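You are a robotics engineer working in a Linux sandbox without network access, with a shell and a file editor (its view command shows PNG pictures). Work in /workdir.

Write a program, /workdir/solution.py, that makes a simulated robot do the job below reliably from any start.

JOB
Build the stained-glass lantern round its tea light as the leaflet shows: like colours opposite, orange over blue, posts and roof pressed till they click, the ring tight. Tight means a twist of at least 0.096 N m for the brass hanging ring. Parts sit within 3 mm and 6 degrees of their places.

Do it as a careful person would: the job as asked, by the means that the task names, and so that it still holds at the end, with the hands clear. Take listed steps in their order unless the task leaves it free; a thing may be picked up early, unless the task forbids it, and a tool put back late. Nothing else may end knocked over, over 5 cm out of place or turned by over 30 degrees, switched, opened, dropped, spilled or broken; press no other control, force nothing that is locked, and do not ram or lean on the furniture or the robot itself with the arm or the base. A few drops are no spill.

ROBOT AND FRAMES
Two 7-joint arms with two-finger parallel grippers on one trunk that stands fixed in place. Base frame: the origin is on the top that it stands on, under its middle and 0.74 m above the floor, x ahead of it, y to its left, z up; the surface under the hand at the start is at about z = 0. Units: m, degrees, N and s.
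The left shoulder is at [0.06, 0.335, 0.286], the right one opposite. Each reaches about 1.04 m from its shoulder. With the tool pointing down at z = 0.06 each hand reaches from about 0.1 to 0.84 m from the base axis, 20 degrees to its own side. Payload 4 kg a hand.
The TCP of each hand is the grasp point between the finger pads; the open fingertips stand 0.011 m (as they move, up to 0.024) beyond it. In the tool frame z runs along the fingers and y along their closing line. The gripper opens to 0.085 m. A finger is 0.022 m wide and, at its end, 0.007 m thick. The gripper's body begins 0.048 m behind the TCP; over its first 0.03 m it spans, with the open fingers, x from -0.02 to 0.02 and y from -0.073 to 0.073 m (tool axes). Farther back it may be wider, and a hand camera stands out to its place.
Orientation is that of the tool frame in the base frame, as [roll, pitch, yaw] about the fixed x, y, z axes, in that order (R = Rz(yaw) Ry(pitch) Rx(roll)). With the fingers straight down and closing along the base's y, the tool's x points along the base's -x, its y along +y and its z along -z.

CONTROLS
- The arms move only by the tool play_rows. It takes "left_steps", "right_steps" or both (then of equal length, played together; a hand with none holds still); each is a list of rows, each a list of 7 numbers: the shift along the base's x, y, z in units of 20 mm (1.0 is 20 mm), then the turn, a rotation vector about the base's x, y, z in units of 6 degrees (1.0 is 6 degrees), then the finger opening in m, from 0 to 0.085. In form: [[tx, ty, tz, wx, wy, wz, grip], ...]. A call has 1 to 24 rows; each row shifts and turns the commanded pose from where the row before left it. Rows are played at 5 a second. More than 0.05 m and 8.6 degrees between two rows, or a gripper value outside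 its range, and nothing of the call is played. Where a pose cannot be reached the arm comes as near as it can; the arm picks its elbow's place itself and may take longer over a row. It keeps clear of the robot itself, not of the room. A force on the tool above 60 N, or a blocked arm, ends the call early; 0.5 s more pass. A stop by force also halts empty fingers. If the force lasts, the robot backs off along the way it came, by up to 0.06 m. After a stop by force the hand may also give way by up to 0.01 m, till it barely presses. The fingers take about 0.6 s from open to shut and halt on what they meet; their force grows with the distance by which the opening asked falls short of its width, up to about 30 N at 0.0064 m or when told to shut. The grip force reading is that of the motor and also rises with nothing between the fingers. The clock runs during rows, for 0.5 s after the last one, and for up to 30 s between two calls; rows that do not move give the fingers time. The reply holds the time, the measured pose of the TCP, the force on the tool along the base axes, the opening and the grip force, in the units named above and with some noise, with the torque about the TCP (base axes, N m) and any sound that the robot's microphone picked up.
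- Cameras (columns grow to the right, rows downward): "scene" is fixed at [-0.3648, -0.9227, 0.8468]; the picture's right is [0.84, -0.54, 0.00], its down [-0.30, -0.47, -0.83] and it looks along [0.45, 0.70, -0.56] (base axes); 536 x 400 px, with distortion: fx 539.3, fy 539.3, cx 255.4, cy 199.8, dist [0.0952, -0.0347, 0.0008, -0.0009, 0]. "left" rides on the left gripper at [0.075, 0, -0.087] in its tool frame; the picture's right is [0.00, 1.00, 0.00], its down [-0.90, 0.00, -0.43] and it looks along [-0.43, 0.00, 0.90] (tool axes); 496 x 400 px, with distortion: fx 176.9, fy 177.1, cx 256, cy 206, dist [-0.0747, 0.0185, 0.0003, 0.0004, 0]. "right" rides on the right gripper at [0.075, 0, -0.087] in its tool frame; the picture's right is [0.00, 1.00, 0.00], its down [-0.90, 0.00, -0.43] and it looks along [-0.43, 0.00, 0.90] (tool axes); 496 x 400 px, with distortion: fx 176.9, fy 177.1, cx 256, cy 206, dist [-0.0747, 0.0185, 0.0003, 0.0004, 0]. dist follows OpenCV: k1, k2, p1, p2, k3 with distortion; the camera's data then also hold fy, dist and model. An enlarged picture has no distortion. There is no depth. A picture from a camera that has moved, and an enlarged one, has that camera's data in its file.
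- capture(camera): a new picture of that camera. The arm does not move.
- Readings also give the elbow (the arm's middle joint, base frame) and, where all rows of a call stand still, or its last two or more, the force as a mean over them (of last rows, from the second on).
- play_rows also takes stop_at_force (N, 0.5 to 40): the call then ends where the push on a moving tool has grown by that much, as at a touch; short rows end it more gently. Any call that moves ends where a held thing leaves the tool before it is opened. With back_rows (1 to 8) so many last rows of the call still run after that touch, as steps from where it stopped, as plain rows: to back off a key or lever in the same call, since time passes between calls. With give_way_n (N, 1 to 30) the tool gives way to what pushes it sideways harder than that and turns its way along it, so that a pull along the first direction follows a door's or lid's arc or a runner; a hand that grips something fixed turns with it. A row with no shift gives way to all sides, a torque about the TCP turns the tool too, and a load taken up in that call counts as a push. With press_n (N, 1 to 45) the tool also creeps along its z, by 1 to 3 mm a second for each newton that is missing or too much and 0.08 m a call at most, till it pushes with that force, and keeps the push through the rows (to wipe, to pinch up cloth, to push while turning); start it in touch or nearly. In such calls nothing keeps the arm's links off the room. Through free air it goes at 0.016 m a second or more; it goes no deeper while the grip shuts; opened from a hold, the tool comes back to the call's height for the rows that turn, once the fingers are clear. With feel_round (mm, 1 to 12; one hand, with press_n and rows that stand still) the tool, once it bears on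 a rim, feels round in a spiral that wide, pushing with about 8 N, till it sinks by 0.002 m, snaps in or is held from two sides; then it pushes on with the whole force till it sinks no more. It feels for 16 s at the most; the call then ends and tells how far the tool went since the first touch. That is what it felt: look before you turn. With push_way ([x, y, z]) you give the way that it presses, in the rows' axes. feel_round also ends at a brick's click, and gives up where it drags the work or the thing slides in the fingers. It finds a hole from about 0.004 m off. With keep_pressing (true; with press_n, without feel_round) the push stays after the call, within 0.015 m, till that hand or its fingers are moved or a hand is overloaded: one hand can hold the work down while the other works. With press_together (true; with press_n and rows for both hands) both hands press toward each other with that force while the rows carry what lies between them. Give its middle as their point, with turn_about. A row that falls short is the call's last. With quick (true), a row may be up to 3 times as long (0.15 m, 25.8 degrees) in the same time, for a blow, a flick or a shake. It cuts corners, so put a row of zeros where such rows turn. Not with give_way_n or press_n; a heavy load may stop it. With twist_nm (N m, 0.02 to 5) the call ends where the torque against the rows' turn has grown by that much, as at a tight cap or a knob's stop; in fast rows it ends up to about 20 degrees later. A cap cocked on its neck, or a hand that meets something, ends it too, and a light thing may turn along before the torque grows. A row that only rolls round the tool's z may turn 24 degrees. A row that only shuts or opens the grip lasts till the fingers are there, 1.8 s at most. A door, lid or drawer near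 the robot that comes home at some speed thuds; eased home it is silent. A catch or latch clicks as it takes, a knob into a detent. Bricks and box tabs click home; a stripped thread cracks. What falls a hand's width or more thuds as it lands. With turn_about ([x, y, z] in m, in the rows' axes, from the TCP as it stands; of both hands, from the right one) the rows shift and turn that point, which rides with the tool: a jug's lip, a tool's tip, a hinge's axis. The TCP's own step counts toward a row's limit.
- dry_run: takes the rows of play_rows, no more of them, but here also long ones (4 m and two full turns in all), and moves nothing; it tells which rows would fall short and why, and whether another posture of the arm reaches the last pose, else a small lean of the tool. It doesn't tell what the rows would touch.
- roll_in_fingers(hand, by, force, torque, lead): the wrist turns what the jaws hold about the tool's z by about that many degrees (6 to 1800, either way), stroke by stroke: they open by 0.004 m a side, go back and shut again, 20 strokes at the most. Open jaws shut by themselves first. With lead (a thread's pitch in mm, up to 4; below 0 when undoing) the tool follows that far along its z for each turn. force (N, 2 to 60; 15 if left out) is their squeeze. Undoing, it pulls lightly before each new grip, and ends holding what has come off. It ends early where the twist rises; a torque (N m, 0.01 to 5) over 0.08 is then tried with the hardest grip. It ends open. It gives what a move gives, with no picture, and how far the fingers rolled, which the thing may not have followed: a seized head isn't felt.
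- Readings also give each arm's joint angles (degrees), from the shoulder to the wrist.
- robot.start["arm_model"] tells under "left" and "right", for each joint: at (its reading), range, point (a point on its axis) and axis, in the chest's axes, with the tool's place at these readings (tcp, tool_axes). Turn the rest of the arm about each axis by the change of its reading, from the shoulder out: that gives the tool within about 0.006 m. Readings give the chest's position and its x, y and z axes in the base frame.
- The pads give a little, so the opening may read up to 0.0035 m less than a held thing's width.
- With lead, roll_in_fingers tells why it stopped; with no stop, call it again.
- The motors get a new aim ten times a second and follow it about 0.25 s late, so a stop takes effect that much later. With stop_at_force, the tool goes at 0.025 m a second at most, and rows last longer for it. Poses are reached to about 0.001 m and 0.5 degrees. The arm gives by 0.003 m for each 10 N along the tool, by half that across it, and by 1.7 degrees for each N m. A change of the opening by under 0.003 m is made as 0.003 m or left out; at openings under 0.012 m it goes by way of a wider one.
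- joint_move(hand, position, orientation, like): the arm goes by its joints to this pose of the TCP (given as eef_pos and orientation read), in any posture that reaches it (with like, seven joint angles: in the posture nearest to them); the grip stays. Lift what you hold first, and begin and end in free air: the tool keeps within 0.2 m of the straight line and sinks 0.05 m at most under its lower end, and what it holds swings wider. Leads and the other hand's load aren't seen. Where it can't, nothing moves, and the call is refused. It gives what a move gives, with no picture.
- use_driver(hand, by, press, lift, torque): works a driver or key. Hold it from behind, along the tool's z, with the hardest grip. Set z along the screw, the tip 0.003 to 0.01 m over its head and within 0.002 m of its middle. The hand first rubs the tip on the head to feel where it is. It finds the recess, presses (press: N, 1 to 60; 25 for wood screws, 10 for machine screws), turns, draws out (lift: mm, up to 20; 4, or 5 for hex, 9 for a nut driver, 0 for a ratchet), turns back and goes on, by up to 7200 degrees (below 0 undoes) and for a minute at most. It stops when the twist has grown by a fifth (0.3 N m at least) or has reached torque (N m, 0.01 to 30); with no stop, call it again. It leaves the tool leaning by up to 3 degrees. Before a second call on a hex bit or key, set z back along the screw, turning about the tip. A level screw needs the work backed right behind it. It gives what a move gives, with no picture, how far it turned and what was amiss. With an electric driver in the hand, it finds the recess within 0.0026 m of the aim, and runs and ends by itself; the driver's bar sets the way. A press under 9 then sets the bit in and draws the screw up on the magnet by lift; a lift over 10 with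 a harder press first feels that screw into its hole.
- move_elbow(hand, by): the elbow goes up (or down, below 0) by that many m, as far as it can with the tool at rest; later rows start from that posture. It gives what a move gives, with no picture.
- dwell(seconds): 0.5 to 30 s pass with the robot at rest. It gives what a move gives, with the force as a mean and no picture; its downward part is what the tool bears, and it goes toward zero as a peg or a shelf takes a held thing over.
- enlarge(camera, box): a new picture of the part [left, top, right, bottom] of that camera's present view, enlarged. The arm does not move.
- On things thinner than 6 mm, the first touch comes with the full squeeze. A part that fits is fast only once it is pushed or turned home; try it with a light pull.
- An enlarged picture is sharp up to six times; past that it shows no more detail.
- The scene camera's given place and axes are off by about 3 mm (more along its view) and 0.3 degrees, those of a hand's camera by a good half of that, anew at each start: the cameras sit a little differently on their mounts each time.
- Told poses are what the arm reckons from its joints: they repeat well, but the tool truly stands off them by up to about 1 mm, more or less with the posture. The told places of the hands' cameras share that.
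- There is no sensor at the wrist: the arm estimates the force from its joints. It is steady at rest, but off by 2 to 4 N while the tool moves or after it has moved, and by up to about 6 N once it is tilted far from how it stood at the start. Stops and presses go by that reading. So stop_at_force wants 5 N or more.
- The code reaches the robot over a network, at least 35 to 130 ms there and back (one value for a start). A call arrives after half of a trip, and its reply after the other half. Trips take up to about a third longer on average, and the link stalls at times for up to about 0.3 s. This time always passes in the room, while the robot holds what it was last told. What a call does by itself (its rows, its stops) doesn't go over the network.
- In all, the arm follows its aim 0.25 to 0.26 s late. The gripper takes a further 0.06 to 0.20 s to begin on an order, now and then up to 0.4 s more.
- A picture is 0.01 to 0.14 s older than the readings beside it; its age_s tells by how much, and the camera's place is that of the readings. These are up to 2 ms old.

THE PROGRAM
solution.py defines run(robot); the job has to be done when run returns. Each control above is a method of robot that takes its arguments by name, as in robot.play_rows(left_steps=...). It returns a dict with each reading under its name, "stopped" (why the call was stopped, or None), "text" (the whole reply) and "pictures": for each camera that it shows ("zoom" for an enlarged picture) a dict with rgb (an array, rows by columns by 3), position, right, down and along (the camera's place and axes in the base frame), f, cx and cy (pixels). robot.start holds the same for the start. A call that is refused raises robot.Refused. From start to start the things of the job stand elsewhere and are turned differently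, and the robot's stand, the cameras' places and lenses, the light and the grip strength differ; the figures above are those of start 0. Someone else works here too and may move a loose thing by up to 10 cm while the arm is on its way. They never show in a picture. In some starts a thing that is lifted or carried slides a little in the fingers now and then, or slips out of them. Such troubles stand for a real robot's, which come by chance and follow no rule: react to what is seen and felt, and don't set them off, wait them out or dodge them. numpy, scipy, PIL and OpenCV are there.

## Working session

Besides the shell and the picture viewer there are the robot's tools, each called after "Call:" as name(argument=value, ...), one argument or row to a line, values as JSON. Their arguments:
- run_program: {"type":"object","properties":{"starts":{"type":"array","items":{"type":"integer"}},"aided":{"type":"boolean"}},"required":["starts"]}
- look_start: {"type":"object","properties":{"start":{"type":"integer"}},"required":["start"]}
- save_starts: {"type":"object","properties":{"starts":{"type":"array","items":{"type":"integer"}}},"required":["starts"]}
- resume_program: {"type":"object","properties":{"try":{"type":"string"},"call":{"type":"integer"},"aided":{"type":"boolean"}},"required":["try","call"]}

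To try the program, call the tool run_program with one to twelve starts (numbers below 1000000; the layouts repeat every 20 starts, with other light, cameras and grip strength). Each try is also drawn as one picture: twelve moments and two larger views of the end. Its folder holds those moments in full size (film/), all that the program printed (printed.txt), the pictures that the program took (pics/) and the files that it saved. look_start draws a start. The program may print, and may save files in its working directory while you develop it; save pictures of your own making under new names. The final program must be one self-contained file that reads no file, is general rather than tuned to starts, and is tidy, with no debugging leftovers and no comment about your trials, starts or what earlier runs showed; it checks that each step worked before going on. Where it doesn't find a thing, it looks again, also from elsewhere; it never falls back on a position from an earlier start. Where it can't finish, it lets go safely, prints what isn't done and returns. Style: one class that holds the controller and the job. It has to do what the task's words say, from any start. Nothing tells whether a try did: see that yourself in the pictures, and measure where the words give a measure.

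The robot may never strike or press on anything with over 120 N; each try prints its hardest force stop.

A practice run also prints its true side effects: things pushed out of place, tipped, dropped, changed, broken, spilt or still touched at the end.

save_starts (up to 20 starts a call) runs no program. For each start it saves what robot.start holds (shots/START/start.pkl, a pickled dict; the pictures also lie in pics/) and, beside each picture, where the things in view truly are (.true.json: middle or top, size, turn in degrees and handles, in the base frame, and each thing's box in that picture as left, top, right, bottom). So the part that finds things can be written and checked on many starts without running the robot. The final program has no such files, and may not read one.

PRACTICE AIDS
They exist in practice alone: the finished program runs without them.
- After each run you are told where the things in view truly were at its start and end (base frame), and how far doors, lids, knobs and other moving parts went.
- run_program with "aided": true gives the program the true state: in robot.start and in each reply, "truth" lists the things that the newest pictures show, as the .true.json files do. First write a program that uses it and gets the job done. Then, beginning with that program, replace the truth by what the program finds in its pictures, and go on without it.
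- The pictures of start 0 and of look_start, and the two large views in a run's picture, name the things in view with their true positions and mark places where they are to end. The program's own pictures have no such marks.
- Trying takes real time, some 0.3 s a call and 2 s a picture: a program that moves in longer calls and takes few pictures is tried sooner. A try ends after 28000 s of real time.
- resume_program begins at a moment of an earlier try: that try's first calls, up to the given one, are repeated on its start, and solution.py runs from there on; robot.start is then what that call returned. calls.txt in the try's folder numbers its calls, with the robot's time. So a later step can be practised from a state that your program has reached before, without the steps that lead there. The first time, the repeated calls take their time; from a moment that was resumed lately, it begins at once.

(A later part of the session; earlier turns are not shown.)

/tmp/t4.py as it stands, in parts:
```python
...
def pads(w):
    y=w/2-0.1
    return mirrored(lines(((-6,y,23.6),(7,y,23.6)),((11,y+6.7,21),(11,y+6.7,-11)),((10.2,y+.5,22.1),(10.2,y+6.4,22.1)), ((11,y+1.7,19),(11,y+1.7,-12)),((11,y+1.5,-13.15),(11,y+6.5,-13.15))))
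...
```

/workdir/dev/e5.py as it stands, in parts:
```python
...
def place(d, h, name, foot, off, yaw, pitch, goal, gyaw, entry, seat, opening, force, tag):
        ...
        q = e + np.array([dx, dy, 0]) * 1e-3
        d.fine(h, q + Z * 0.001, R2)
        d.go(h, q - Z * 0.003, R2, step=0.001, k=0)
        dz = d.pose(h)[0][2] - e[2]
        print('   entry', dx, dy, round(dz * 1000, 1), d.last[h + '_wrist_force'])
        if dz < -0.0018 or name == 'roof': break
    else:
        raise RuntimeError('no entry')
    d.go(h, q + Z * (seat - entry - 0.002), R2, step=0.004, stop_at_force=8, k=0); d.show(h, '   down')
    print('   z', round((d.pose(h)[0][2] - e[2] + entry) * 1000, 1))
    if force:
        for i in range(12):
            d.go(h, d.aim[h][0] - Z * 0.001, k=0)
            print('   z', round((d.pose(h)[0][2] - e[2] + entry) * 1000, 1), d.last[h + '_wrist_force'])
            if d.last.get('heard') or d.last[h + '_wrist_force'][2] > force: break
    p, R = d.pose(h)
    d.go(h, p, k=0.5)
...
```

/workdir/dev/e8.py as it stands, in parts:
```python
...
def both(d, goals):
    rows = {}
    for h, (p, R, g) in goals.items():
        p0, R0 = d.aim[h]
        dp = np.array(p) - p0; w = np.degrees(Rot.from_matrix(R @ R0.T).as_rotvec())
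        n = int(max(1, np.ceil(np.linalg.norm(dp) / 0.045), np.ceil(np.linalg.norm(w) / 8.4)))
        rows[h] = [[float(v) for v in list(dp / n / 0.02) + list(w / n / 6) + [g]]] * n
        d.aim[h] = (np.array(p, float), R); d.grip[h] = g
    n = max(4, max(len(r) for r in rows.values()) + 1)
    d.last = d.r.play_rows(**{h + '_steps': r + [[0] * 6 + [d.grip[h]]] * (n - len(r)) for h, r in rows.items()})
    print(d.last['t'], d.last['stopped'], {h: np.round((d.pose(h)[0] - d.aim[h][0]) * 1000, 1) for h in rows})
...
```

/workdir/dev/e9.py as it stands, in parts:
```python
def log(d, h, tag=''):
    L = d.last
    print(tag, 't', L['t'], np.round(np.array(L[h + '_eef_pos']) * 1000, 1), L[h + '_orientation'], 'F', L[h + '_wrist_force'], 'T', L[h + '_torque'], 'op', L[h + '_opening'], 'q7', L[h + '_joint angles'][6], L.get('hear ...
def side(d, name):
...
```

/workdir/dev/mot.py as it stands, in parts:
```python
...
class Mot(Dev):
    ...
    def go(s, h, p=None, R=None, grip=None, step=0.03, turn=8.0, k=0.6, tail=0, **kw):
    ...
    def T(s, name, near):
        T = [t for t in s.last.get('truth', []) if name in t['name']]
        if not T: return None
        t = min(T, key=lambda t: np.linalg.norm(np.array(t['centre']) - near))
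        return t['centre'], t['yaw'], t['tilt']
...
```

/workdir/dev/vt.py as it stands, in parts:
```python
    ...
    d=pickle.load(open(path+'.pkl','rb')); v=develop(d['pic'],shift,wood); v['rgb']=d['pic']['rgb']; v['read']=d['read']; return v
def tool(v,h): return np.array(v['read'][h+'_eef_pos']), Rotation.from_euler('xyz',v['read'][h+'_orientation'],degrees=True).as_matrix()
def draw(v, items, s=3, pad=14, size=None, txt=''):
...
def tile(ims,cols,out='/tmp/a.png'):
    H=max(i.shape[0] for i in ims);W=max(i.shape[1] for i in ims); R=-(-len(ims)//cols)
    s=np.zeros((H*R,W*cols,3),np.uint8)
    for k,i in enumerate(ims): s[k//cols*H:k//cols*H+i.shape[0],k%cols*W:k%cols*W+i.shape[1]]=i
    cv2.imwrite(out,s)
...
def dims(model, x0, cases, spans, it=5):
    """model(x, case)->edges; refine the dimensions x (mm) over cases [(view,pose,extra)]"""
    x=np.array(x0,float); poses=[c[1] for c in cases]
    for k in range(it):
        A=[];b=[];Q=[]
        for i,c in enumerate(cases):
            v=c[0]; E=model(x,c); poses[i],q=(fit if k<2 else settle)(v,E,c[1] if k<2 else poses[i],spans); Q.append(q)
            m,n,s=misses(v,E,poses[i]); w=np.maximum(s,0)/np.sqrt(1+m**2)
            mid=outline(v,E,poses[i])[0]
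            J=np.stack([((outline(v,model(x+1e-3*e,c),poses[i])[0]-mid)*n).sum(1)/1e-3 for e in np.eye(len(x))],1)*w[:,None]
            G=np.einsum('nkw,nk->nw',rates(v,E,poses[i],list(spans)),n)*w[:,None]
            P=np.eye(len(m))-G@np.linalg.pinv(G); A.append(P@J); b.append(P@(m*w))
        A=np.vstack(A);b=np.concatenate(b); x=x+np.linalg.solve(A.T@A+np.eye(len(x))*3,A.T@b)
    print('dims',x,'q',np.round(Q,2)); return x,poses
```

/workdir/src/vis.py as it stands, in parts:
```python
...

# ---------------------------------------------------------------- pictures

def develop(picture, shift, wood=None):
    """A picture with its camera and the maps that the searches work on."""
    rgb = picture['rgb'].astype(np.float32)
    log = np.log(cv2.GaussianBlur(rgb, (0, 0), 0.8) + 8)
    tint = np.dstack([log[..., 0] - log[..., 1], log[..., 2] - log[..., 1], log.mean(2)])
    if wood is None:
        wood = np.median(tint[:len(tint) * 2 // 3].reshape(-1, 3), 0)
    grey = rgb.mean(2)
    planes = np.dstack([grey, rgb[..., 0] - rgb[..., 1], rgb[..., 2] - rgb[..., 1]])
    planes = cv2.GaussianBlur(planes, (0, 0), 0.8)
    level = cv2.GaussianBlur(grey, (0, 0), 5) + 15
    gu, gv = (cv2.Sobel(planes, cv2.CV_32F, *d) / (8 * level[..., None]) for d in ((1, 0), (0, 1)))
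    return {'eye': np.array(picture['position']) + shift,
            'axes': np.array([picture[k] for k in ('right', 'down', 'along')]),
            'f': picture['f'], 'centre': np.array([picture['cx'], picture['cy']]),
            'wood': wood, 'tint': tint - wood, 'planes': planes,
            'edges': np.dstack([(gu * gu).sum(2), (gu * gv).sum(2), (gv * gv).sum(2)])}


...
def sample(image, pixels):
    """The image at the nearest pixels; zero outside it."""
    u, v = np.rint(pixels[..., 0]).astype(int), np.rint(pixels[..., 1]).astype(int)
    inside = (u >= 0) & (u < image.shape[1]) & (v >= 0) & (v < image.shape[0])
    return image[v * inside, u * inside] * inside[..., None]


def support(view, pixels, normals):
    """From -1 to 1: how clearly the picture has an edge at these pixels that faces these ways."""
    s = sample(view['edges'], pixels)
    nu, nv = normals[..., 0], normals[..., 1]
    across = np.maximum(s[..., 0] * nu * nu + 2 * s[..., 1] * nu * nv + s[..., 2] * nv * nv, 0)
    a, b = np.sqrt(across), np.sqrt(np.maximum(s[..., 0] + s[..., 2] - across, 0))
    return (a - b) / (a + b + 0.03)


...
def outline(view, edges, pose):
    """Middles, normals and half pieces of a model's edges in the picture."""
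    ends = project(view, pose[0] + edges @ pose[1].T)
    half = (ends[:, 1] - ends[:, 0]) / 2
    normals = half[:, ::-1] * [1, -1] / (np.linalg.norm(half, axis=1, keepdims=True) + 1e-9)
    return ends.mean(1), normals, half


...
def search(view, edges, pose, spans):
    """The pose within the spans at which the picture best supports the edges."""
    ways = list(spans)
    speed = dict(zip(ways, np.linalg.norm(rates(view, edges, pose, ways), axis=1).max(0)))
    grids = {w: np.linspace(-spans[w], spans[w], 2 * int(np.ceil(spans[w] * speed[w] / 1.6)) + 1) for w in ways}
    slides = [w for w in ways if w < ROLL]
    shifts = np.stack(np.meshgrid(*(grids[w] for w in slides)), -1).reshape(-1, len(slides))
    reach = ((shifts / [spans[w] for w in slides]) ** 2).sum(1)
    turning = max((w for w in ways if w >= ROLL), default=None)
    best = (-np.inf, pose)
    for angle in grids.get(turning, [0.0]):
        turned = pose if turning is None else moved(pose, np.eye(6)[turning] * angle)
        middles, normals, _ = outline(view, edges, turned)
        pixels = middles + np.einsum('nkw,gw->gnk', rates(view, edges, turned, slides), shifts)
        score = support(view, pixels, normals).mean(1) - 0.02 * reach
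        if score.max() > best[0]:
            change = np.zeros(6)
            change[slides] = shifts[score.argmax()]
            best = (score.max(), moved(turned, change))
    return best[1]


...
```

View /tmp/a.png

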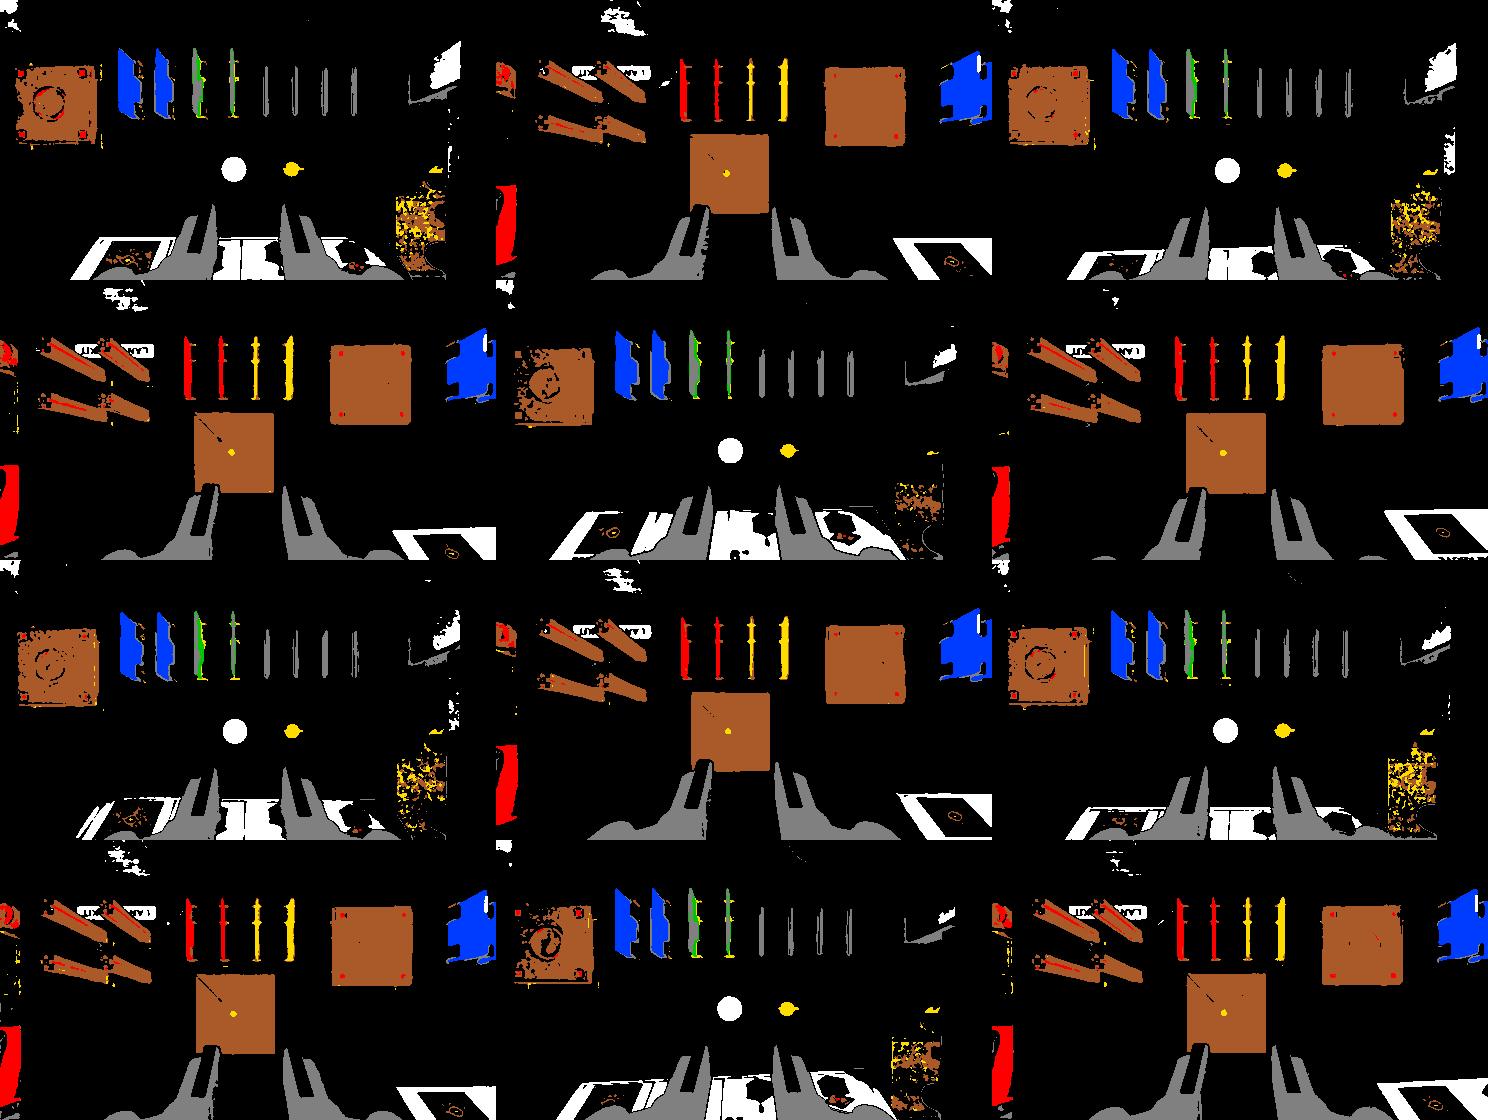

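```bash
cd /workdir; df -h . | tail -1; nproc; ls runs/010_start101/pics | head -5; cat > src/main.py <<'E'
"""Builds the stained-glass lantern round its tea light.

Lengths are in mm and angles in degrees. A pose is (origin, axes). A part's origin is the middle
of its foot, with x along the part and away from the hand's camera; the lantern's origin is the
middle of its base's top.
"""
from collections import namedtuple

import cv2
import numpy as np
from scipy.spatial.transform import Rotation

UP = np.array([0.0, 0.0, 1.0])
ALONG, ACROSS, HEIGHT, ROLL, TILT, YAW = range(6)


# ---------------------------------------------------------------- geometry

def spin(axis, degrees):
    return Rotation.from_euler(axis, degrees, degrees=True).as_matrix()


def upright(x, y, z, yaw=0.0):
    return np.array([x, y, z], float), spin('z', yaw)


def pointing_down(yaw, pitch):
    return spin('z', yaw) @ np.diag([-1.0, 1.0, -1.0]) @ spin('y', pitch)


def compose(outer, inner):
    return outer[0] + outer[1] @ inner[0], outer[1] @ inner[1]


def inverse(pose):
    return -pose[0] @ pose[1], pose[1].T


def moved(pose, change):
    """The pose shifted and turned in its own frame."""
    return compose(pose, (change[:3], Rotation.from_rotvec(np.radians(change[3:])).as_matrix()))


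def difference(start, end):
    """The shift and the rotation vector that lead from one pose to the other."""
    return end[0] - start[0], np.degrees(Rotation.from_matrix(end[1] @ start[1].T).as_rotvec())


def raised(pose, by):
    return pose[0] + by * UP, pose[1]


def at_height(pose, z):
    return raised(pose, z - pose[0][2])


def distance(a, b):
    return np.linalg.norm(a[0][:2] - b[0][:2])


def heading(pose):
    return np.degrees(np.arctan2(pose[1][1, 0], pose[1][0, 0]))


def wrap(degrees, period):
    return (degrees + period / 2) % period - period / 2


# ---------------------------------------------------------------- outlines: arrays of short straight pieces

def lines(*ends):
    pieces = []
    for a, b in np.array(ends, float):
        count = int(np.clip(np.linalg.norm(b - a) / 2, 3, 10))
        stops = a + np.linspace(0.12, 0.88, count + 1)[:, None] * (b - a)
        pieces += zip(stops[:-1], stops[1:])
    return np.array(pieces)


def oblong(length, width, z):
    corners = [(i * length / 2, j * width / 2, z) for i, j in ((1, 1), (-1, 1), (-1, -1), (1, -1))]
    return lines(*zip(corners, corners[1:] + corners[:1]))


def arc(radius, z, start=0, end=360, count=36):
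    angles = np.radians(np.linspace(start, end, count + 1))
    stops = np.stack([radius * np.cos(angles), radius * np.sin(angles), np.full_like(angles, z)], 1)
    return np.stack([stops[:-1], stops[1:]], 1)


def joined(*outlines):
    return np.concatenate(outlines)


def mirrored(edges):
    return joined(edges, edges * [1, -1, 1])


def repeated(edges, times):
    return joined(*(edges @ spin('z', 360 * i / times).T for i in range(times)))


def pane_edges(height):
    return joined(oblong(76, 3.1, height), lines(((-38, -1.55, 0), (-38, 1.55, 0))),
                  mirrored(lines(((-38, 1.55, 0), (-38, 1.55, height)))))


# ---------------------------------------------------------------- pictures

def develop(picture, camera):
    """A picture with its camera and the maps that the searches work on."""
    rgb = picture['rgb'].astype(np.float32)
    log = np.log(cv2.GaussianBlur(rgb, (0, 0), 0.8) + 8)
    grey = rgb.mean(2)
    planes = np.dstack([grey, rgb[..., 0] - rgb[..., 1], rgb[..., 2] - rgb[..., 1]])
    planes = cv2.GaussianBlur(planes, (0, 0), 0.8)
    level = cv2.GaussianBlur(grey, (0, 0), 5) + 15
    gu, gv = (cv2.Sobel(planes, cv2.CV_32F, *way) / (8 * level[..., None]) for way in ((1, 0), (0, 1)))
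    return {'camera': camera, 'f': picture['f'], 'centre': np.array([picture['cx'], picture['cy']]),
            'tint': np.dstack([log[..., 0] - log[..., 1], log[..., 2] - log[..., 1], log.mean(2)]),
            'planes': planes, 'slopes': np.dstack([(gu * gu).sum(2), (gu * gv).sum(2), (gv * gv).sum(2)])}


def project(view, points):
    local = (points - view['camera'][0]) @ view['camera'][1]
    return view['centre'] + view['f'] * local[..., :2] / local[..., 2:]


def on_level(view, pixels, z):
    eye, axes = view['camera']
    rays = (pixels - view['centre']) / view['f'] @ axes.T[:2] + axes.T[2]
    return eye + rays * (z - eye[2]) / rays[..., 2:]


def sample(image, pixels):
    """The image at the nearest pixels; zero outside it."""
    u, v = np.rint(pixels[..., 0]).astype(int), np.rint(pixels[..., 1]).astype(int)
    inside = (u >= 0) & (u < image.shape[1]) & (v >= 0) & (v < image.shape[0])
    return image[v * inside, u * inside] * inside[..., None]


def support(view, pixels, normals):
    """From -1 to 1: how clearly the picture has an edge at these pixels that faces these ways."""
    s = sample(view['slopes'], pixels)
    nu, nv = normals[..., 0], normals[..., 1]
    across = np.maximum(s[..., 0] * nu * nu + 2 * s[..., 1] * nu * nv + s[..., 2] * nv * nv, 0)
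    a, b = np.sqrt(across), np.sqrt(np.maximum(s[..., 0] + s[..., 2] - across, 0))
    return (a - b) / (a + b + 0.03)


def drawn(view, edges, pose):
    """Middles, normals and halves of an outline's pieces in the picture."""
    ends = project(view, pose[0] + edges @ pose[1].T)
    halves = (ends[:, 1] - ends[:, 0]) / 2
    normals = halves[:, ::-1] * [1, -1] / (np.linalg.norm(halves, axis=1, keepdims=True) + 1e-9)
    return ends.mean(1), normals, halves


def rates(view, edges, pose, ways):
    """How the pieces move in the picture with each way in which the pose may change."""
    here = drawn(view, edges, pose)[0]
    return np.stack([(drawn(view, edges, moved(pose, np.eye(6)[w] * 1e-3))[0] - here) / 1e-3 for w in ways], -1)


def search(view, edges, pose, spans):
    """The pose within the spans at which the picture best supports the outline."""
    speed = dict(zip(spans, np.linalg.norm(rates(view, edges, pose, spans), axis=1).max(0)))
    grids = {w: np.linspace(-span, span, 2 * int(np.ceil(span * speed[w] / 1.6)) + 1) for w, span in spans.items()}
    slides = [w for w in spans if w < ROLL]
    shifts = np.stack(np.meshgrid(*(grids[w] for w in slides)), -1).reshape(-1, len(slides))
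    remoteness = ((shifts / [spans[w] for w in slides]) ** 2).sum(1)
    turning = max(ROLL, *spans)
    best = (-np.inf, pose)
    for angle in grids.get(turning, [0.0]):
        turned = moved(pose, np.eye(6)[turning] * angle)
        middles, normals, _ = drawn(view, edges, turned)
        pixels = middles + np.einsum('nkw,gw->gnk', rates(view, edges, turned, slides), shifts)
        score = support(view, pixels, normals).mean(1) - 0.02 * (remoteness + (angle / spans.get(turning, 1)) ** 2)
        if score.max() > best[0]:
            best = (score.max(), moved(turned, shifts[score.argmax()] @ np.eye(6)[slides]))
    return best[1]


def settle(view, edges, pose, spans):
    """Draws the outline onto the picture's edges to a fraction of a pixel; gives the pose and its support."""
    steps = np.arange(-3.5, 3.6, 0.5)
    done = np.zeros(len(spans))
    stiffness = np.diag([(0.5 / span) ** 2 for span in spans.values()])
    for width in (2.0, 1.5, 1.2, 1.2):
        middles, normals, halves = drawn(view, edges, pose)
        grid = middles[:, None] + steps[:, None] * normals[:, None]
        profile = sum(cv2.remap(view['planes'], (grid + t * halves[:, None]).astype(np.float32), None,
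                                cv2.INTER_LINEAR, borderMode=cv2.BORDER_REPLICATE) for t in (-0.7, 0, 0.7))
        slope = np.linalg.norm(profile[:, 2:] - profile[:, :-2], axis=2)
        peak = np.clip((slope * np.exp(-(steps[1:-1] / width) ** 2 / 4)).argmax(1), 1, slope.shape[1] - 2)
        a, b, c = (slope[np.arange(len(peak)), peak + i] for i in (-1, 0, 1))
        miss = steps[1:-1][peak] + 0.5 * np.clip((c - a) / np.maximum(2 * (2 * b - a - c), 1e-6), -2, 2)
        trust = np.maximum(support(view, middles + miss[:, None] * normals, normals), 0) ** 2
        gain = np.einsum('nkw,nk->nw', rates(view, edges, pose, spans), normals)
        step = np.zeros(len(spans))
        for _ in range(4):
            weight = trust / (1 + ((miss - gain @ step) / (0.5 * width)) ** 2)
            step = np.linalg.solve(gain.T @ (gain * weight[:, None]) + stiffness,
                                   gain.T @ (weight * miss) - stiffness @ done)
        done += step
        pose = moved(pose, step @ np.eye(6)[list(spans)])
    return pose, support(view, *drawn(view, edges, pose)[:2]).mean()


def fit(view, edges, pose, spans):
    return settle(view, edges, search(view, edges, pose, spans), spans)


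def coloured(view, colour):
    """Where the picture has this colour. Tints count from the picture's middling one, the wood's."""
    tint = view['tint'] - np.median(view['tint'][:len(view['tint']) * 2 // 3], (0, 1))
    red, blue, light = np.moveaxis(tint, 2, 0)
    return {'wood': (abs(red - 0.04) < 0.14) & (abs(blue) < 0.13),
            'copper': (red > 0.17) & (blue < -0.03) & (blue > -1.3 * red),
            'yellow': (blue < -0.25) & (blue < -0.9 * red) & (red > -0.05),
            'red': (red > 0.45) & (blue > -0.3 * red),
            'green': (red < -0.35) & (blue < 0.1),
            'blue': (blue > 0.45) & (blue - red > 0.8),
            'white': (light > 0.15) & (blue - red > 0.15),
            'grey': (light < -0.35) & (blue > 0.05) & (0.15 < blue - red) & (blue - red < 0.8)}[colour]


def patches(view, colour, hidden):
    """The rims of the patches of this colour that lie on wood and outside the hidden polygon."""
    mask = coloured(view, colour).astype(np.uint8)
    if hidden is not None:
        cv2.fillConvexPoly(mask, cv2.convexHull(project(view, hidden).astype(np.int32)), 0)
    mask = cv2.morphologyEx(mask, cv2.MORPH_CLOSE, np.ones((3, 3)))
    wood = coloured(view, 'wood')
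    for rim in cv2.findContours(mask, cv2.RETR_EXTERNAL, cv2.CHAIN_APPROX_NONE)[0]:
        if len(rim) > 25:
            around = cv2.drawContours(np.zeros_like(mask), [rim], 0, 1, 16) > mask
            if wood[around].mean() > 0.3:
                yield rim[:, 0]


# ---------------------------------------------------------------- the kit

PITCH = 42
BASE_HEIGHT = 14
POST_TOP = 104
ROOF_SEAT = 98.4
STUD_TOP = 160.3
CORNERS = [(PITCH, PITCH), (PITCH, -PITCH), (-PITCH, PITCH), (-PITCH, -PITCH)]

SOCKET = oblong(8.9, 8.9, 0)
CROSS = repeated(mirrored(lines(((7.9, 2.17, 0), (7.9, 7.9, 0)), ((7.9, 2.17, 0), (3.3, 2.17, 0)),
                                ((3.3, 0, 0), (3.3, 2.17, 0)))), 4)
BASE_EDGES = joined(oblong(106, 106, 0), *(SOCKET + (x, y, 0) for x, y in CORNERS))
POST_TOPS = joined(*(CROSS + (x, y, POST_TOP) for x, y in CORNERS))
NEAR_POST_TOPS = POST_TOPS[POST_TOPS[:, 0, 0] < 0]
POST_EDGES = joined(CROSS + (0, 0, 112), mirrored(lines(
    ((-7.9, 7.9, 8), (-7.9, 7.9, 112)), ((-7.9, 2.17, 8), (-7.9, 2.17, 112)), ((-7.9, 2.17, 8), (-7.9, 7.9, 8)))))
BAR_EDGES = repeated(mirrored(lines(((0, 3.64, 10), (32, 3.64, 10)), ((38, 0, 6), (38, 1.47, 6)),
                                    ((32.7, 1.47, 6), (38, 1.47, 6)), ((32.7, 2.1, 10), (32.7, 3.5, 10)))), 2)
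ROOF_EDGES = joined(oblong(114, 114, 7.7), arc(13, 53.7, count=16), arc(3, 62, count=8))
RING_EDGES = joined(mirrored(arc(12.5, 2.05, 10, 190, 14) @ spin('x', 90).T + (0, 0, 26.5)),
                    mirrored(joined(arc(10.4, 12, 25, 160, 10), arc(10.4, 0, 115, 160, 4))))
PAD_OPENING = 30
PAD_EDGES = mirrored(lines(((-6, 14.9, 23.6), (7, 14.9, 23.6)), ((11, 21.6, 21), (11, 21.6, -11)),
                           ((10.2, 15.4, 22.1), (10.2, 21.3, 22.1)), ((11, 16.6, 19), (11, 16.6, -12)),
                           ((11, 16.4, -13.15), (11, 21.4, -13.15))))

# colour, length, width: its patch seen from above; period: the turn after which it looks the same;
# rest: its foot above the board; top: its top above its foot; tips: where the fingertips take it (along, up);
# pitch: the hand's lean; held: the opening on it; entry, seat: its foot above the base as it enters and when home.
Part = namedtuple('Part', 'name colour length width period rest top edges tips pitch opening held entry seat')
BASE = Part('base', 'copper', (95, 130), (95, 125), 90, BASE_HEIGHT, 0, BASE_EDGES, (60, 0), 18, 30, 0, 0, 0)
TEA_LIGHT = Part('tea light', 'white', (28, 44), (28, 44), 0, 0, 16, arc(17.35, 15), (0, 7), 0, 55, 38, 5, 0)
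POST = Part('post', 'copper', (12, 170), (12, 50), 90, 2, 112, POST_EDGES, (-5, 83), 18, 32, 16, 0, -7)
BLUE = Part('blue pane', 'blue', (65, 100), (2, 45), 180, 0, 60, pane_edges(60), (-12, 45), 18, 16, 3, 104, 0)
GREEN = BLUE._replace(name='green pane', colour='green')
BAR = Part('glazing bar', 'grey', (55, 88), (3, 18), 180, 8, 10, BAR_EDGES, (-12, 0), 22, 18, 7.3, 100, 56)
ORANGE = Part('orange pane', 'yellow', (62, 100), (2, 35), 180, 0, 40, pane_edges(40), (-12, 25), 20, 16, 3, 104, 62)
RED = ORANGE._replace(name='red pane', colour='red')
ROOF = Part('roof', 'copper', (100, 140), (95, 130), 90, 0, 62, ROOF_EDGES, (0, 38), 0, 45, 26, 104, 99.5)
RING = Part('ring', 'yellow', (20, 45), (16, 32), 180, 0, 41, RING_EDGES, (0, 5), 0, 45, 21, STUD_TOP, 158.7)

# The leaflet's steps: each part with its place on the base and whether it lies across the base's x.
FAR_AND_NEAR = [(PITCH, 0, True), (-PITCH, 0, True)]
LEFT_AND_RIGHT = [(0, -PITCH, False), (0, PITCH, False)]
STEPS = [(part, *place) for part, places in (
    (TEA_LIGHT, [(0, 0, False)]), (POST, [(x, y, False) for x, y in CORNERS]),
    (BLUE, FAR_AND_NEAR), (GREEN, LEFT_AND_RIGHT), (BAR, FAR_AND_NEAR + LEFT_AND_RIGHT),
    (ORANGE, FAR_AND_NEAR), (RED, LEFT_AND_RIGHT), (ROOF, [(0, 0, False)]), (RING, [(0, 0, True)])) for place in places]

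SIDES = {'left': 1, 'right': -1}
FINGERTIPS = 24
VIEWPOINTS = [(330, 220, 400), (270, 150, 420), (300, 330, 420), (350, 110, 440)]
NUDGES = [(0, 0), (0.7, 0), (-0.7, 0), (0, 0.7), (0, -0.7)]
CLEAR = 0.3


def grip_on(part):
    """The tool's pose in the frame of a part that it holds as planned."""
    axes = pointing_down(0, part.pitch)
    return np.array([part.tips[0], 0, part.tips[1]]) - FINGERTIPS * axes[:, 2], axes


class LanternBuilder:
    def __init__(self, robot):
        self.robot = robot
        self.reading = robot.start
        self.aim = {hand: self.tool(hand) for hand in SIDES}
        self.grip = {hand: PAD_OPENING for hand in SIDES}
        self.lens = {hand: robot.start['pictures'][hand] for hand in SIDES}
        self.mount = {}
        for hand, lens in self.lens.items():
            camera = 1000 * np.array(lens['position']), np.array([lens[k] for k in ('right', 'down', 'along')]).T
            self.mount[hand] = compose(inverse(self.tool(hand)), camera)
        self.hand = None
        self.part = self.hold = self.source = None
        self.lantern = None
        self.board = 15.0
        self.ceiling = POST_TOP + 55.0
        self.surveys, self.spots = [], {}
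        self.clicks = self.catches = 0
        self.done = 0

    # ------------------------------------------------------------ readings and moves

    def call(self, control, **arguments):
        """Calls a control, keeps its readings and counts the catches that snap in or pop out."""
        reply = getattr(self.robot, control)(**arguments)
        heard = str(reply.get('heard'))
        self.clicks += heard.count('snap') - heard.count('pop')
        self.reading = {**self.reading, **reply}
        return reply

    def tool(self, hand=None):
        hand = hand or self.hand
        return 1000 * np.array(self.reading[hand + '_eef_pos']), spin('xyz', self.reading[hand + '_orientation'])

    def load(self):
        """Where the held part is."""
        return compose(self.tool(), inverse(self.hold))

    def holds(self):
        return abs(1000 * self.reading[self.hand + '_opening'] - self.part.held) < 2.0

    def rows_to(self, goal, step, turn):
        shift, twist = difference(self.aim[self.hand], goal)
        count = int(max(1, np.ceil(np.linalg.norm(shift) / step), np.ceil(np.linalg.norm(twist) / turn)))
        self.aim[self.hand] = goal
        return [[*map(float, shift / count / 20), *map(float, twist / count / 6), self.grip[self.hand] / 1000]] * count

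    def move(self, *goals, step=40.0, turn=8.0, trim=0.6, **options):
        """Takes the tool through the poses; False if it was stopped.

        The share `trim` of what it then misses is made up in the next move: for free air only."""
        rows = [row for goal in goals for row in self.rows_to(goal, step, turn)]
        for first in range(0, len(rows), 24):
            if self.call('play_rows', **{self.hand + '_steps': rows[first:first + 24]}, **options)['stopped']:
                touched = 'stop_at_force' in options
                self.aim[self.hand] = at_height(goals[-1], self.tool()[0][2]) if touched else self.tool()
                return False
        shift, twist = difference(goals[-1], self.tool())
        if trim and np.linalg.norm(shift) > 3:
            trim = 1.0
        self.aim[self.hand] = (goals[-1][0] + trim * shift,
                               Rotation.from_rotvec(np.radians(trim * twist)).as_matrix() @ goals[-1][1])
        return True

    def set_grip(self, opening):
        self.grip[self.hand] = opening
        self.move(self.aim[self.hand], trim=0)

    def travel(self, goal):
        """Goes up, across above the kit and down again; False if the part in the hand was lost."""
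        start = self.aim[self.hand]
        level = max(goal[0][2], self.ceiling + (self.hold[0][2] if self.part else FINGERTIPS))
        way = [at_height(start, level)] * 2 if start[0][2] < level - 10 else []
        way += [at_height(goal, level)] * 2
        if goal[0][2] < level:
            way += [goal] * 2
        arrived = self.move(*way)
        if self.part and not self.holds():
            return False
        if not arrived or np.linalg.norm(self.tool()[0] - goal[0]) > 10:
            raise RuntimeError(f'the {self.hand} hand was held up on its way')
        return True

    def use(self, hand):
        """Makes this the working hand, with the other one out of its way."""
        if self.hand not in (hand, None):
            self.travel((np.array([360.0, 320 * SIDES[self.hand], 310]), pointing_down(0, 0)))
        self.hand = hand

    def press(self, limit):
        """Pushes straight down, harder and harder, till it clicks or the limit is reached, and eases off."""
        clicks = self.clicks
        for _ in range(14):
            self.move(raised(self.aim[self.hand], -1.3), trim=0)
            if self.clicks > clicks or self.reading[self.hand + '_wrist_force'][2] > limit:
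                break
        self.ease_off()

    def ease_off(self):
        self.move(at_height(self.aim[self.hand], self.tool()[0][2]), trim=0)

    # ------------------------------------------------------------ seeing

    def picture(self, box):
        picture = self.call('enlarge', camera=self.hand, box=[int(edge) for edge in box])['pictures']['zoom']
        return develop(picture, compose(self.tool(), self.mount[self.hand]))

    def measure(self, edges, pose, spans):
        """Takes a close picture of where an outline should be and fits it; None if it isn't there."""
        lens = self.lens[self.hand]
        size = np.array(lens['rgb'].shape[1::-1])
        whole = {'camera': compose(self.tool(), self.mount[self.hand]), 'f': lens['f'],
                 'centre': np.array([lens['cx'], lens['cy']])}
        slack = spans[ALONG] + 5
        pixels = joined(*(drawn(whole, edges + (i * slack, i * slack, 0), pose)[0] for i in (-1, 1)))
        low, high = np.clip([pixels.min(0), pixels.max(0)], 0, size)
        half = (size - 1) / 2 * np.clip(((high - low) / size).max(), 1 / 6, 1)
        middle = np.clip((low + high) / 2, half, size - 1 - half)
        found, clarity = fit(self.picture([*(middle - half), *(middle + half)]), edges, pose, spans)
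        return found if clarity > CLEAR else None

    def camera_at(self, place, axes):
        return place - axes @ self.mount[self.hand][0], axes

    def calibrate(self):
        """Corrects the camera's place on its mount by where it sees the finger pads."""
        for _ in range(3):
            seen = self.measure(PAD_EDGES, self.tool(), {ALONG: 4, ACROSS: 4, HEIGHT: 6})
            if seen:
                offset = compose(inverse(self.tool()), seen)[0]
                self.mount[self.hand] = (self.mount[self.hand][0] - offset, self.mount[self.hand][1])
                return
            self.travel(raised(self.aim[self.hand], 30))
        raise RuntimeError(f'the {self.hand} camera does not show the fingers')

    def survey(self, x, y, z):
        """Each hand takes a picture of its half of the bench."""
        first = not self.surveys
        self.surveys, self.spots = [], {}
        for hand in sorted(SIDES, key=lambda name: name != self.hand):
            self.use(hand)
            self.grip[hand] = PAD_OPENING
            self.travel(self.camera_at(np.array([x, y * SIDES[hand], z], float), pointing_down(0, 25)))
            if first:
                self.calibrate()
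            lens = self.lens[hand]
            self.surveys.append(self.picture(np.tile([lens['cx'], lens['cy']], 2)
                                             + lens['f'] * np.array([-0.85, -0.82, 0.85, 0.54])))

    def likely_spots(self, part):
        """Rough poses of what looks like this part in the survey, the least slanted views first."""
        hidden = None
        if self.lantern:
            top = self.ceiling - self.lantern[0][2] - 20 if self.catches else 0
            box = [(1.4 * x, 1.4 * y, z) for x, y in CORNERS for z in (-BASE_HEIGHT, top)]
            hidden = self.lantern[0] + box @ self.lantern[1].T
        foot = self.board + part.rest
        spots = []
        for view in self.surveys:
            below = view['camera'][0][:2]
            for rim in patches(view, part.colour, hidden):
                points = on_level(view, rim, foot + {POST.name: 112, ROOF.name: 8}.get(part.name, part.top / 2))[:, :2]
                middle, sides, angle = cv2.minAreaRect(points.astype(np.float32))
                if part.length[0] < max(sides) < part.length[1] and part.width[0] < min(sides) < part.width[1]:
                    angle += 90 * (sides[1] > sides[0])
                    if part is POST:
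                        reach = np.linalg.norm(points - below, axis=1)
                        middle, angle = points[reach > reach.max() - 14].mean(0), heading(self.lantern)
                    spots.append((np.linalg.norm(middle - below), upright(*middle, foot, angle)))
        spots = [pose for _, pose in sorted(spots, key=lambda spot: spot[0])]
        return [pose for i, pose in enumerate(spots) if all(distance(pose, other) > 20 for other in spots[:i])]

    def inspect(self, part, pose):
        """Brings a hand over a part in two stages and measures it at each; None if it isn't there."""
        self.use('left' if pose[0][1] > (self.lantern[0][1] if self.lantern else 0) else 'right')
        self.grip[self.hand] = part.opening
        easy = 20 * SIDES[self.hand]
        pose = upright(*pose[0], easy + wrap(heading(pose) - easy, part.period) if part.period else 0)
        radius = np.linalg.norm(part.edges[..., :2], axis=2).max()
        for slack, tips in ((12, self.ceiling), (4, pose[0][2] + part.top + 15)):
            over = at_height(compose(pose, grip_on(part)), tips + FINGERTIPS)
            if slack > 4:
                self.travel(over)
            elif part is not BASE:
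                self.move(over, over, step=25)
            spans = {ALONG: slack, ACROSS: slack}
            if part.period:
                spans[YAW] = min(45, np.degrees(slack / radius))
            if part is BASE:
                spans[HEIGHT] = slack / 2
            pose = self.measure(part.edges, pose, spans)
            if not pose:
                return None
        return pose

    def find(self, part):
        """Leaves a hand just over such a part and gives its pose; looks again from elsewhere if need be."""
        for viewpoint in [None] + VIEWPOINTS:
            if viewpoint:
                self.survey(*viewpoint)
            if part.name not in self.spots:
                self.spots[part.name] = self.likely_spots(part)
            while self.spots[part.name]:
                pose = self.inspect(part, self.spots[part.name].pop(0))
                if pose:
                    return pose
        raise RuntimeError(f'no {part.name} was to be seen')

    # ------------------------------------------------------------ handling

    def pick(self, part, pose):
        """Grips the part under the hand and draws it out of its rack; False if it didn't come along."""
        grasp = compose(pose, grip_on(part))
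        self.move(at_height(grasp, self.aim[self.hand][0][2]))
        if self.move(raised(grasp, 3), step=5, stop_at_force=10):
            self.move(grasp)
            self.set_grip(0)
            offset, axes = compose(inverse(pose), self.tool())
            self.part, self.source = part, pose
            self.hold = offset * [1, 0, 1], pointing_down(0, np.degrees(np.arcsin(-axes[0, 2])))
            if self.holds():
                self.move(raised(self.aim[self.hand], 25), step=5)
            if self.holds():
                return True
        self.let_go(part)
        return False

    def let_go(self, part):
        self.part = None
        self.set_grip(part.opening)
        self.move(raised(self.aim[self.hand], part.top - part.tips[1] + 12), step=8)

    def carry(self, pose, **options):
        return self.move(compose(pose, self.hold), **options)

    def sight(self, x, y, yaw):
        """With the camera straight over the part's place, measures that place and the part in the hand."""
        part = self.part
        mark, spans = POST_TOPS, {ALONG: 4, ACROSS: 4, YAW: 1.5}
        if part is TEA_LIGHT:
            mark = BASE_EDGES
        elif part is POST:
            mark, spans = SOCKET + (x, y, 0), {ALONG: 4, ACROSS: 4}
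        elif part is ROOF:
            mark = NEAR_POST_TOPS
        elif part is RING:
            mark, spans = ROOF_EDGES + (0, 0, ROOF_SEAT), {ALONG: 4, ACROSS: 4}
        middle = (mark.min((0, 1)) + mark.max((0, 1))) / 2 * (part is POST)
        hover = compose(compose(self.lantern, upright(x, y, part.entry + 22, yaw)), self.hold)
        over = self.camera_at(self.lantern[0] + self.lantern[1] @ middle, hover[1])
        if not self.travel(at_height(over, hover[0][2])):
            return False
        lantern = self.measure(mark, self.lantern, spans)
        spans = {ALONG: 3, ACROSS: 1.5, HEIGHT: 3}
        if part.period:
            spans[YAW if part is ROOF else TILT] = 2
        seen = self.measure(part.edges, self.load(), spans)
        if lantern:
            self.lantern = lantern
        if seen:
            self.hold = compose(inverse(seen), self.tool())
        return True

    def line_up(self, entry):
        """Comes down to just over the entry in small steps, making up what the foot misses sideways."""
        self.carry(raised(entry, 7), step=10)
        bias = np.zeros(3)
        for count, rise in enumerate((4.5, 2.8, 1.5, 2.5, 1.5, 2.5, 1.5)):
            miss = (self.load()[0] - entry[0]) * [1, 1, 0]
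            if count in (3, 5) and np.linalg.norm(miss) < 0.3:
                break
            bias -= 0.6 * miss * (count > 0)
            self.carry(raised((entry[0] + bias, entry[1]), rise), trim=0)

    def sink(self, z, **options):
        """Lowers the held part's foot straight down towards this height; gives how far it stays above it."""
        foot = compose(self.aim[self.hand], inverse(self.hold))[0][2]
        self.move(raised(self.aim[self.hand], z - foot), trim=0, **options)
        return self.load()[0][2] - z

    def insert(self, goal):
        """Feeds the held part into its place and down to its seat; False if it won't go."""
        part = self.part
        entry = raised(goal, part.entry - part.seat)
        self.carry(raised(entry, 22))
        for nudge in NUDGES:
            self.line_up(compose(entry, upright(*nudge, 0)))
            if self.sink(entry[0][2] - 3, step=1) < 1.5 or part is RING:
                break
        else:
            return False
        if part is RING:
            return True
        start = self.aim[self.hand]
        for nudge in NUDGES:
            if any(nudge):
                self.move(at_height((start[0] + goal[1] @ (*nudge, 0), start[1]), self.tool()[0][2] + 2), trim=0)
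            if self.sink(goal[0][2] - 2, step=4, stop_at_force=8) < 3.5:
                return True
        return False

    def reseat_posts(self, near):
        """Presses posts that have popped out of their catches home again, with the fingertips."""
        tops = [compose(self.lantern, upright(x, y, POST_TOP + FINGERTIPS)) for x, y in CORNERS]
        for top in sorted(tops[:self.catches], key=lambda top: distance(top, near)):
            if self.clicks >= self.catches:
                break
            self.grip[self.hand] = 0
            top = top[0], pointing_down(heading(top), 0)
            self.travel(raised(top, 8))
            self.move(raised(top, -3), step=3, trim=0, stop_at_force=8)
            self.press(26)
            self.move(raised(top, 10), trim=0)

    def screw_down(self, goal):
        """Turns the ring down its stud, stroke by stroke, till the pads slip on it."""
        middle = heading(goal)

        def at(yaw, depth):
            return upright(*goal[0] - depth * UP, middle + yaw)

        depth = 1.2
        for stroke in range(11):
            begin = 90 if stroke else 0
            self.move(*(compose(at(begin - 45 * i, depth + i / 8), self.hold) for i in range(1, (begin + 90) // 45 + 1)),
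                      turn=15 if stroke else 8, trim=0)
            depth += (begin + 90) / 360
            self.set_grip(RING.opening)
            self.hold = grip_on(RING)
            self.move(*(compose(at(yaw, depth - 1.2), self.hold) for yaw in (-90, 0, 90)), turn=8 if not stroke else 22.5)
            self.set_grip(0)
        return True

    def mount_part(self, part, x, y, across):
        for _ in range(4):
            if not self.pick(part, self.find(part)):
                self.spots[part.name] = []
                continue
            yaw = 90 * SIDES[self.hand] * across
            for _ in range(3):
                if not self.sight(x, y, yaw):
                    break
                goal = compose(self.lantern, upright(x, y, part.seat, yaw))
                if self.insert(goal):
                    break
                self.move(at_height(self.aim[self.hand], goal[0][2] + part.entry - part.seat + 22 + self.hold[0][2]),
                          step=5)
            else:
                raise RuntimeError(f'the {part.name} would not go into its place')
            if not self.holds():
                raise RuntimeError(f'the {part.name} slipped out of the fingers')
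            if part in (POST, ROOF):
                self.press(32 if part is POST else 40)
                self.catches += 1
            elif part is RING:
                self.screw_down(goal)
            else:
                self.ease_off()
            self.let_go(part)
            self.ceiling = max(self.ceiling, goal[0][2] + part.top + 25)
            self.measure(part.edges, goal, {ALONG: 4, ACROSS: 4})
            if part is not ROOF and part is not RING:
                self.reseat_posts(goal)
            if self.clicks < self.catches:
                raise RuntimeError('a catch did not click')
            return
        raise RuntimeError(f'the {part.name} could not be gripped')

    def build(self):
        base = self.find(BASE)
        self.lantern = upright(*base[0], wrap(heading(base), 90))
        self.board = base[0][2] - BASE_HEIGHT
        self.ceiling = base[0][2] + POST_TOP + 25
        for step in STEPS:
            self.mount_part(*step)
            self.done += 1

    def run(self):
        try:
            self.build()
            print('The lantern is built.')
        except (RuntimeError, self.robot.Refused) as trouble:
            print(f'Stopped: {trouble}. Not done: {", ".join(step[0].name for step in STEPS[self.done:])}.')
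        self.use(None)


def run(robot):
    LanternBuilder(robot).run()
E
python3 -c "
import sys; sys.path.insert(0,'src'); import main; print(len(main.STEPS), main.RING_EDGES.shape, main.RING_EDGES[[0,13,14]])"
```

```text
/dev/vda        252G  1.8G   80G   3% /
2
000_left.json
000_left.png
000_right.json
000_right.png
000_scene.json
19 (56, 2, 3) [[[ 12.31009691  -2.05        28.67060222]
  [ 11.51845265  -2.05        31.35543495]]

 [[-12.48446152  -2.05        27.12307357]
  [-12.31009691  -2.05        24.32939778]]

 [[ 12.31009691   2.05        28.67060222]
  [ 11.51845265   2.05        31.35543495]]]
```

```bash
cd /workdir; ls -la src dev/*.py solution.py | head -30; wc -l src/main.py; tail -30 src/main.py
```

```text
-rw-r--r-- 1 agent agent 2919 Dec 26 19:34 dev/base.py
-rw-r--r-- 1 agent agent 1018 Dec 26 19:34 dev/e1.py
-rw-r--r-- 1 agent agent 2390 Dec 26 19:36 dev/e2.py
-rw-r--r-- 1 agent agent 2272 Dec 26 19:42 dev/e3.py
-rw-r--r-- 1 agent agent 2016 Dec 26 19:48 dev/e4.py
-rw-r--r-- 1 agent agent 4387 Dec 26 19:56 dev/e5.py
-rw-r--r-- 1 agent agent 2975 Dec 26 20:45 dev/e6.py
-rw-r--r-- 1 agent agent 3449 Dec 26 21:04 dev/e7.py
-rw-r--r-- 1 agent agent 2669 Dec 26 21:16 dev/e8.py
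-rw-r--r-- 1 agent agent 1511 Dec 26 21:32 dev/e9.py
-rw-r--r-- 1 agent agent 2316 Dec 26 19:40 dev/geo.py
-rw-r--r-- 1 agent agent 2262 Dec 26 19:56 dev/mot.py
-rw-r--r-- 1 agent agent  960 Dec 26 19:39 dev/sheet.py
-rw-r--r-- 1 agent agent 3181 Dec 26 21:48 dev/vt.py
-rw-r--r-- 1 agent agent 6692 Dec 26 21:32 solution.py

src:
total 48
drwxr-xr-x 2 agent agent  4096 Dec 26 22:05 .
drwxr-xr-x 8 agent agent  4096 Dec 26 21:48 ..
-rw-r--r-- 1 agent agent 32203 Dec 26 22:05 main.py
-rw-r--r-- 1 agent agent  7686 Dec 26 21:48 vis.py
692 src/main.py
            self.let_go(part)
            self.ceiling = max(self.ceiling, goal[0][2] + part.top + 25)
            self.measure(part.edges, goal, {ALONG: 4, ACROSS: 4})
            if part is not ROOF and part is not RING:
                self.reseat_posts(goal)
            if self.clicks < self.catches:
                raise RuntimeError('a catch did not click')
            return
        raise RuntimeError(f'the {part.name} could not be gripped')

    def build(self):
        base = self.find(BASE)
        self.lantern = upright(*base[0], wrap(heading(base), 90))
        self.board = base[0][2] - BASE_HEIGHT
        self.ceiling = base[0][2] + POST_TOP + 25
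        for step in STEPS:
            self.mount_part(*step)
            self.done += 1

    def run(self):
        try:
            self.build()
            print('The lantern is built.')
        except (RuntimeError, self.robot.Refused) as trouble:
            print(f'Stopped: {trouble}. Not done: {", ".join(step[0].name for step in STEPS[self.done:])}.')
        self.use(None)


def run(robot):
    LanternBuilder(robot).run()
```

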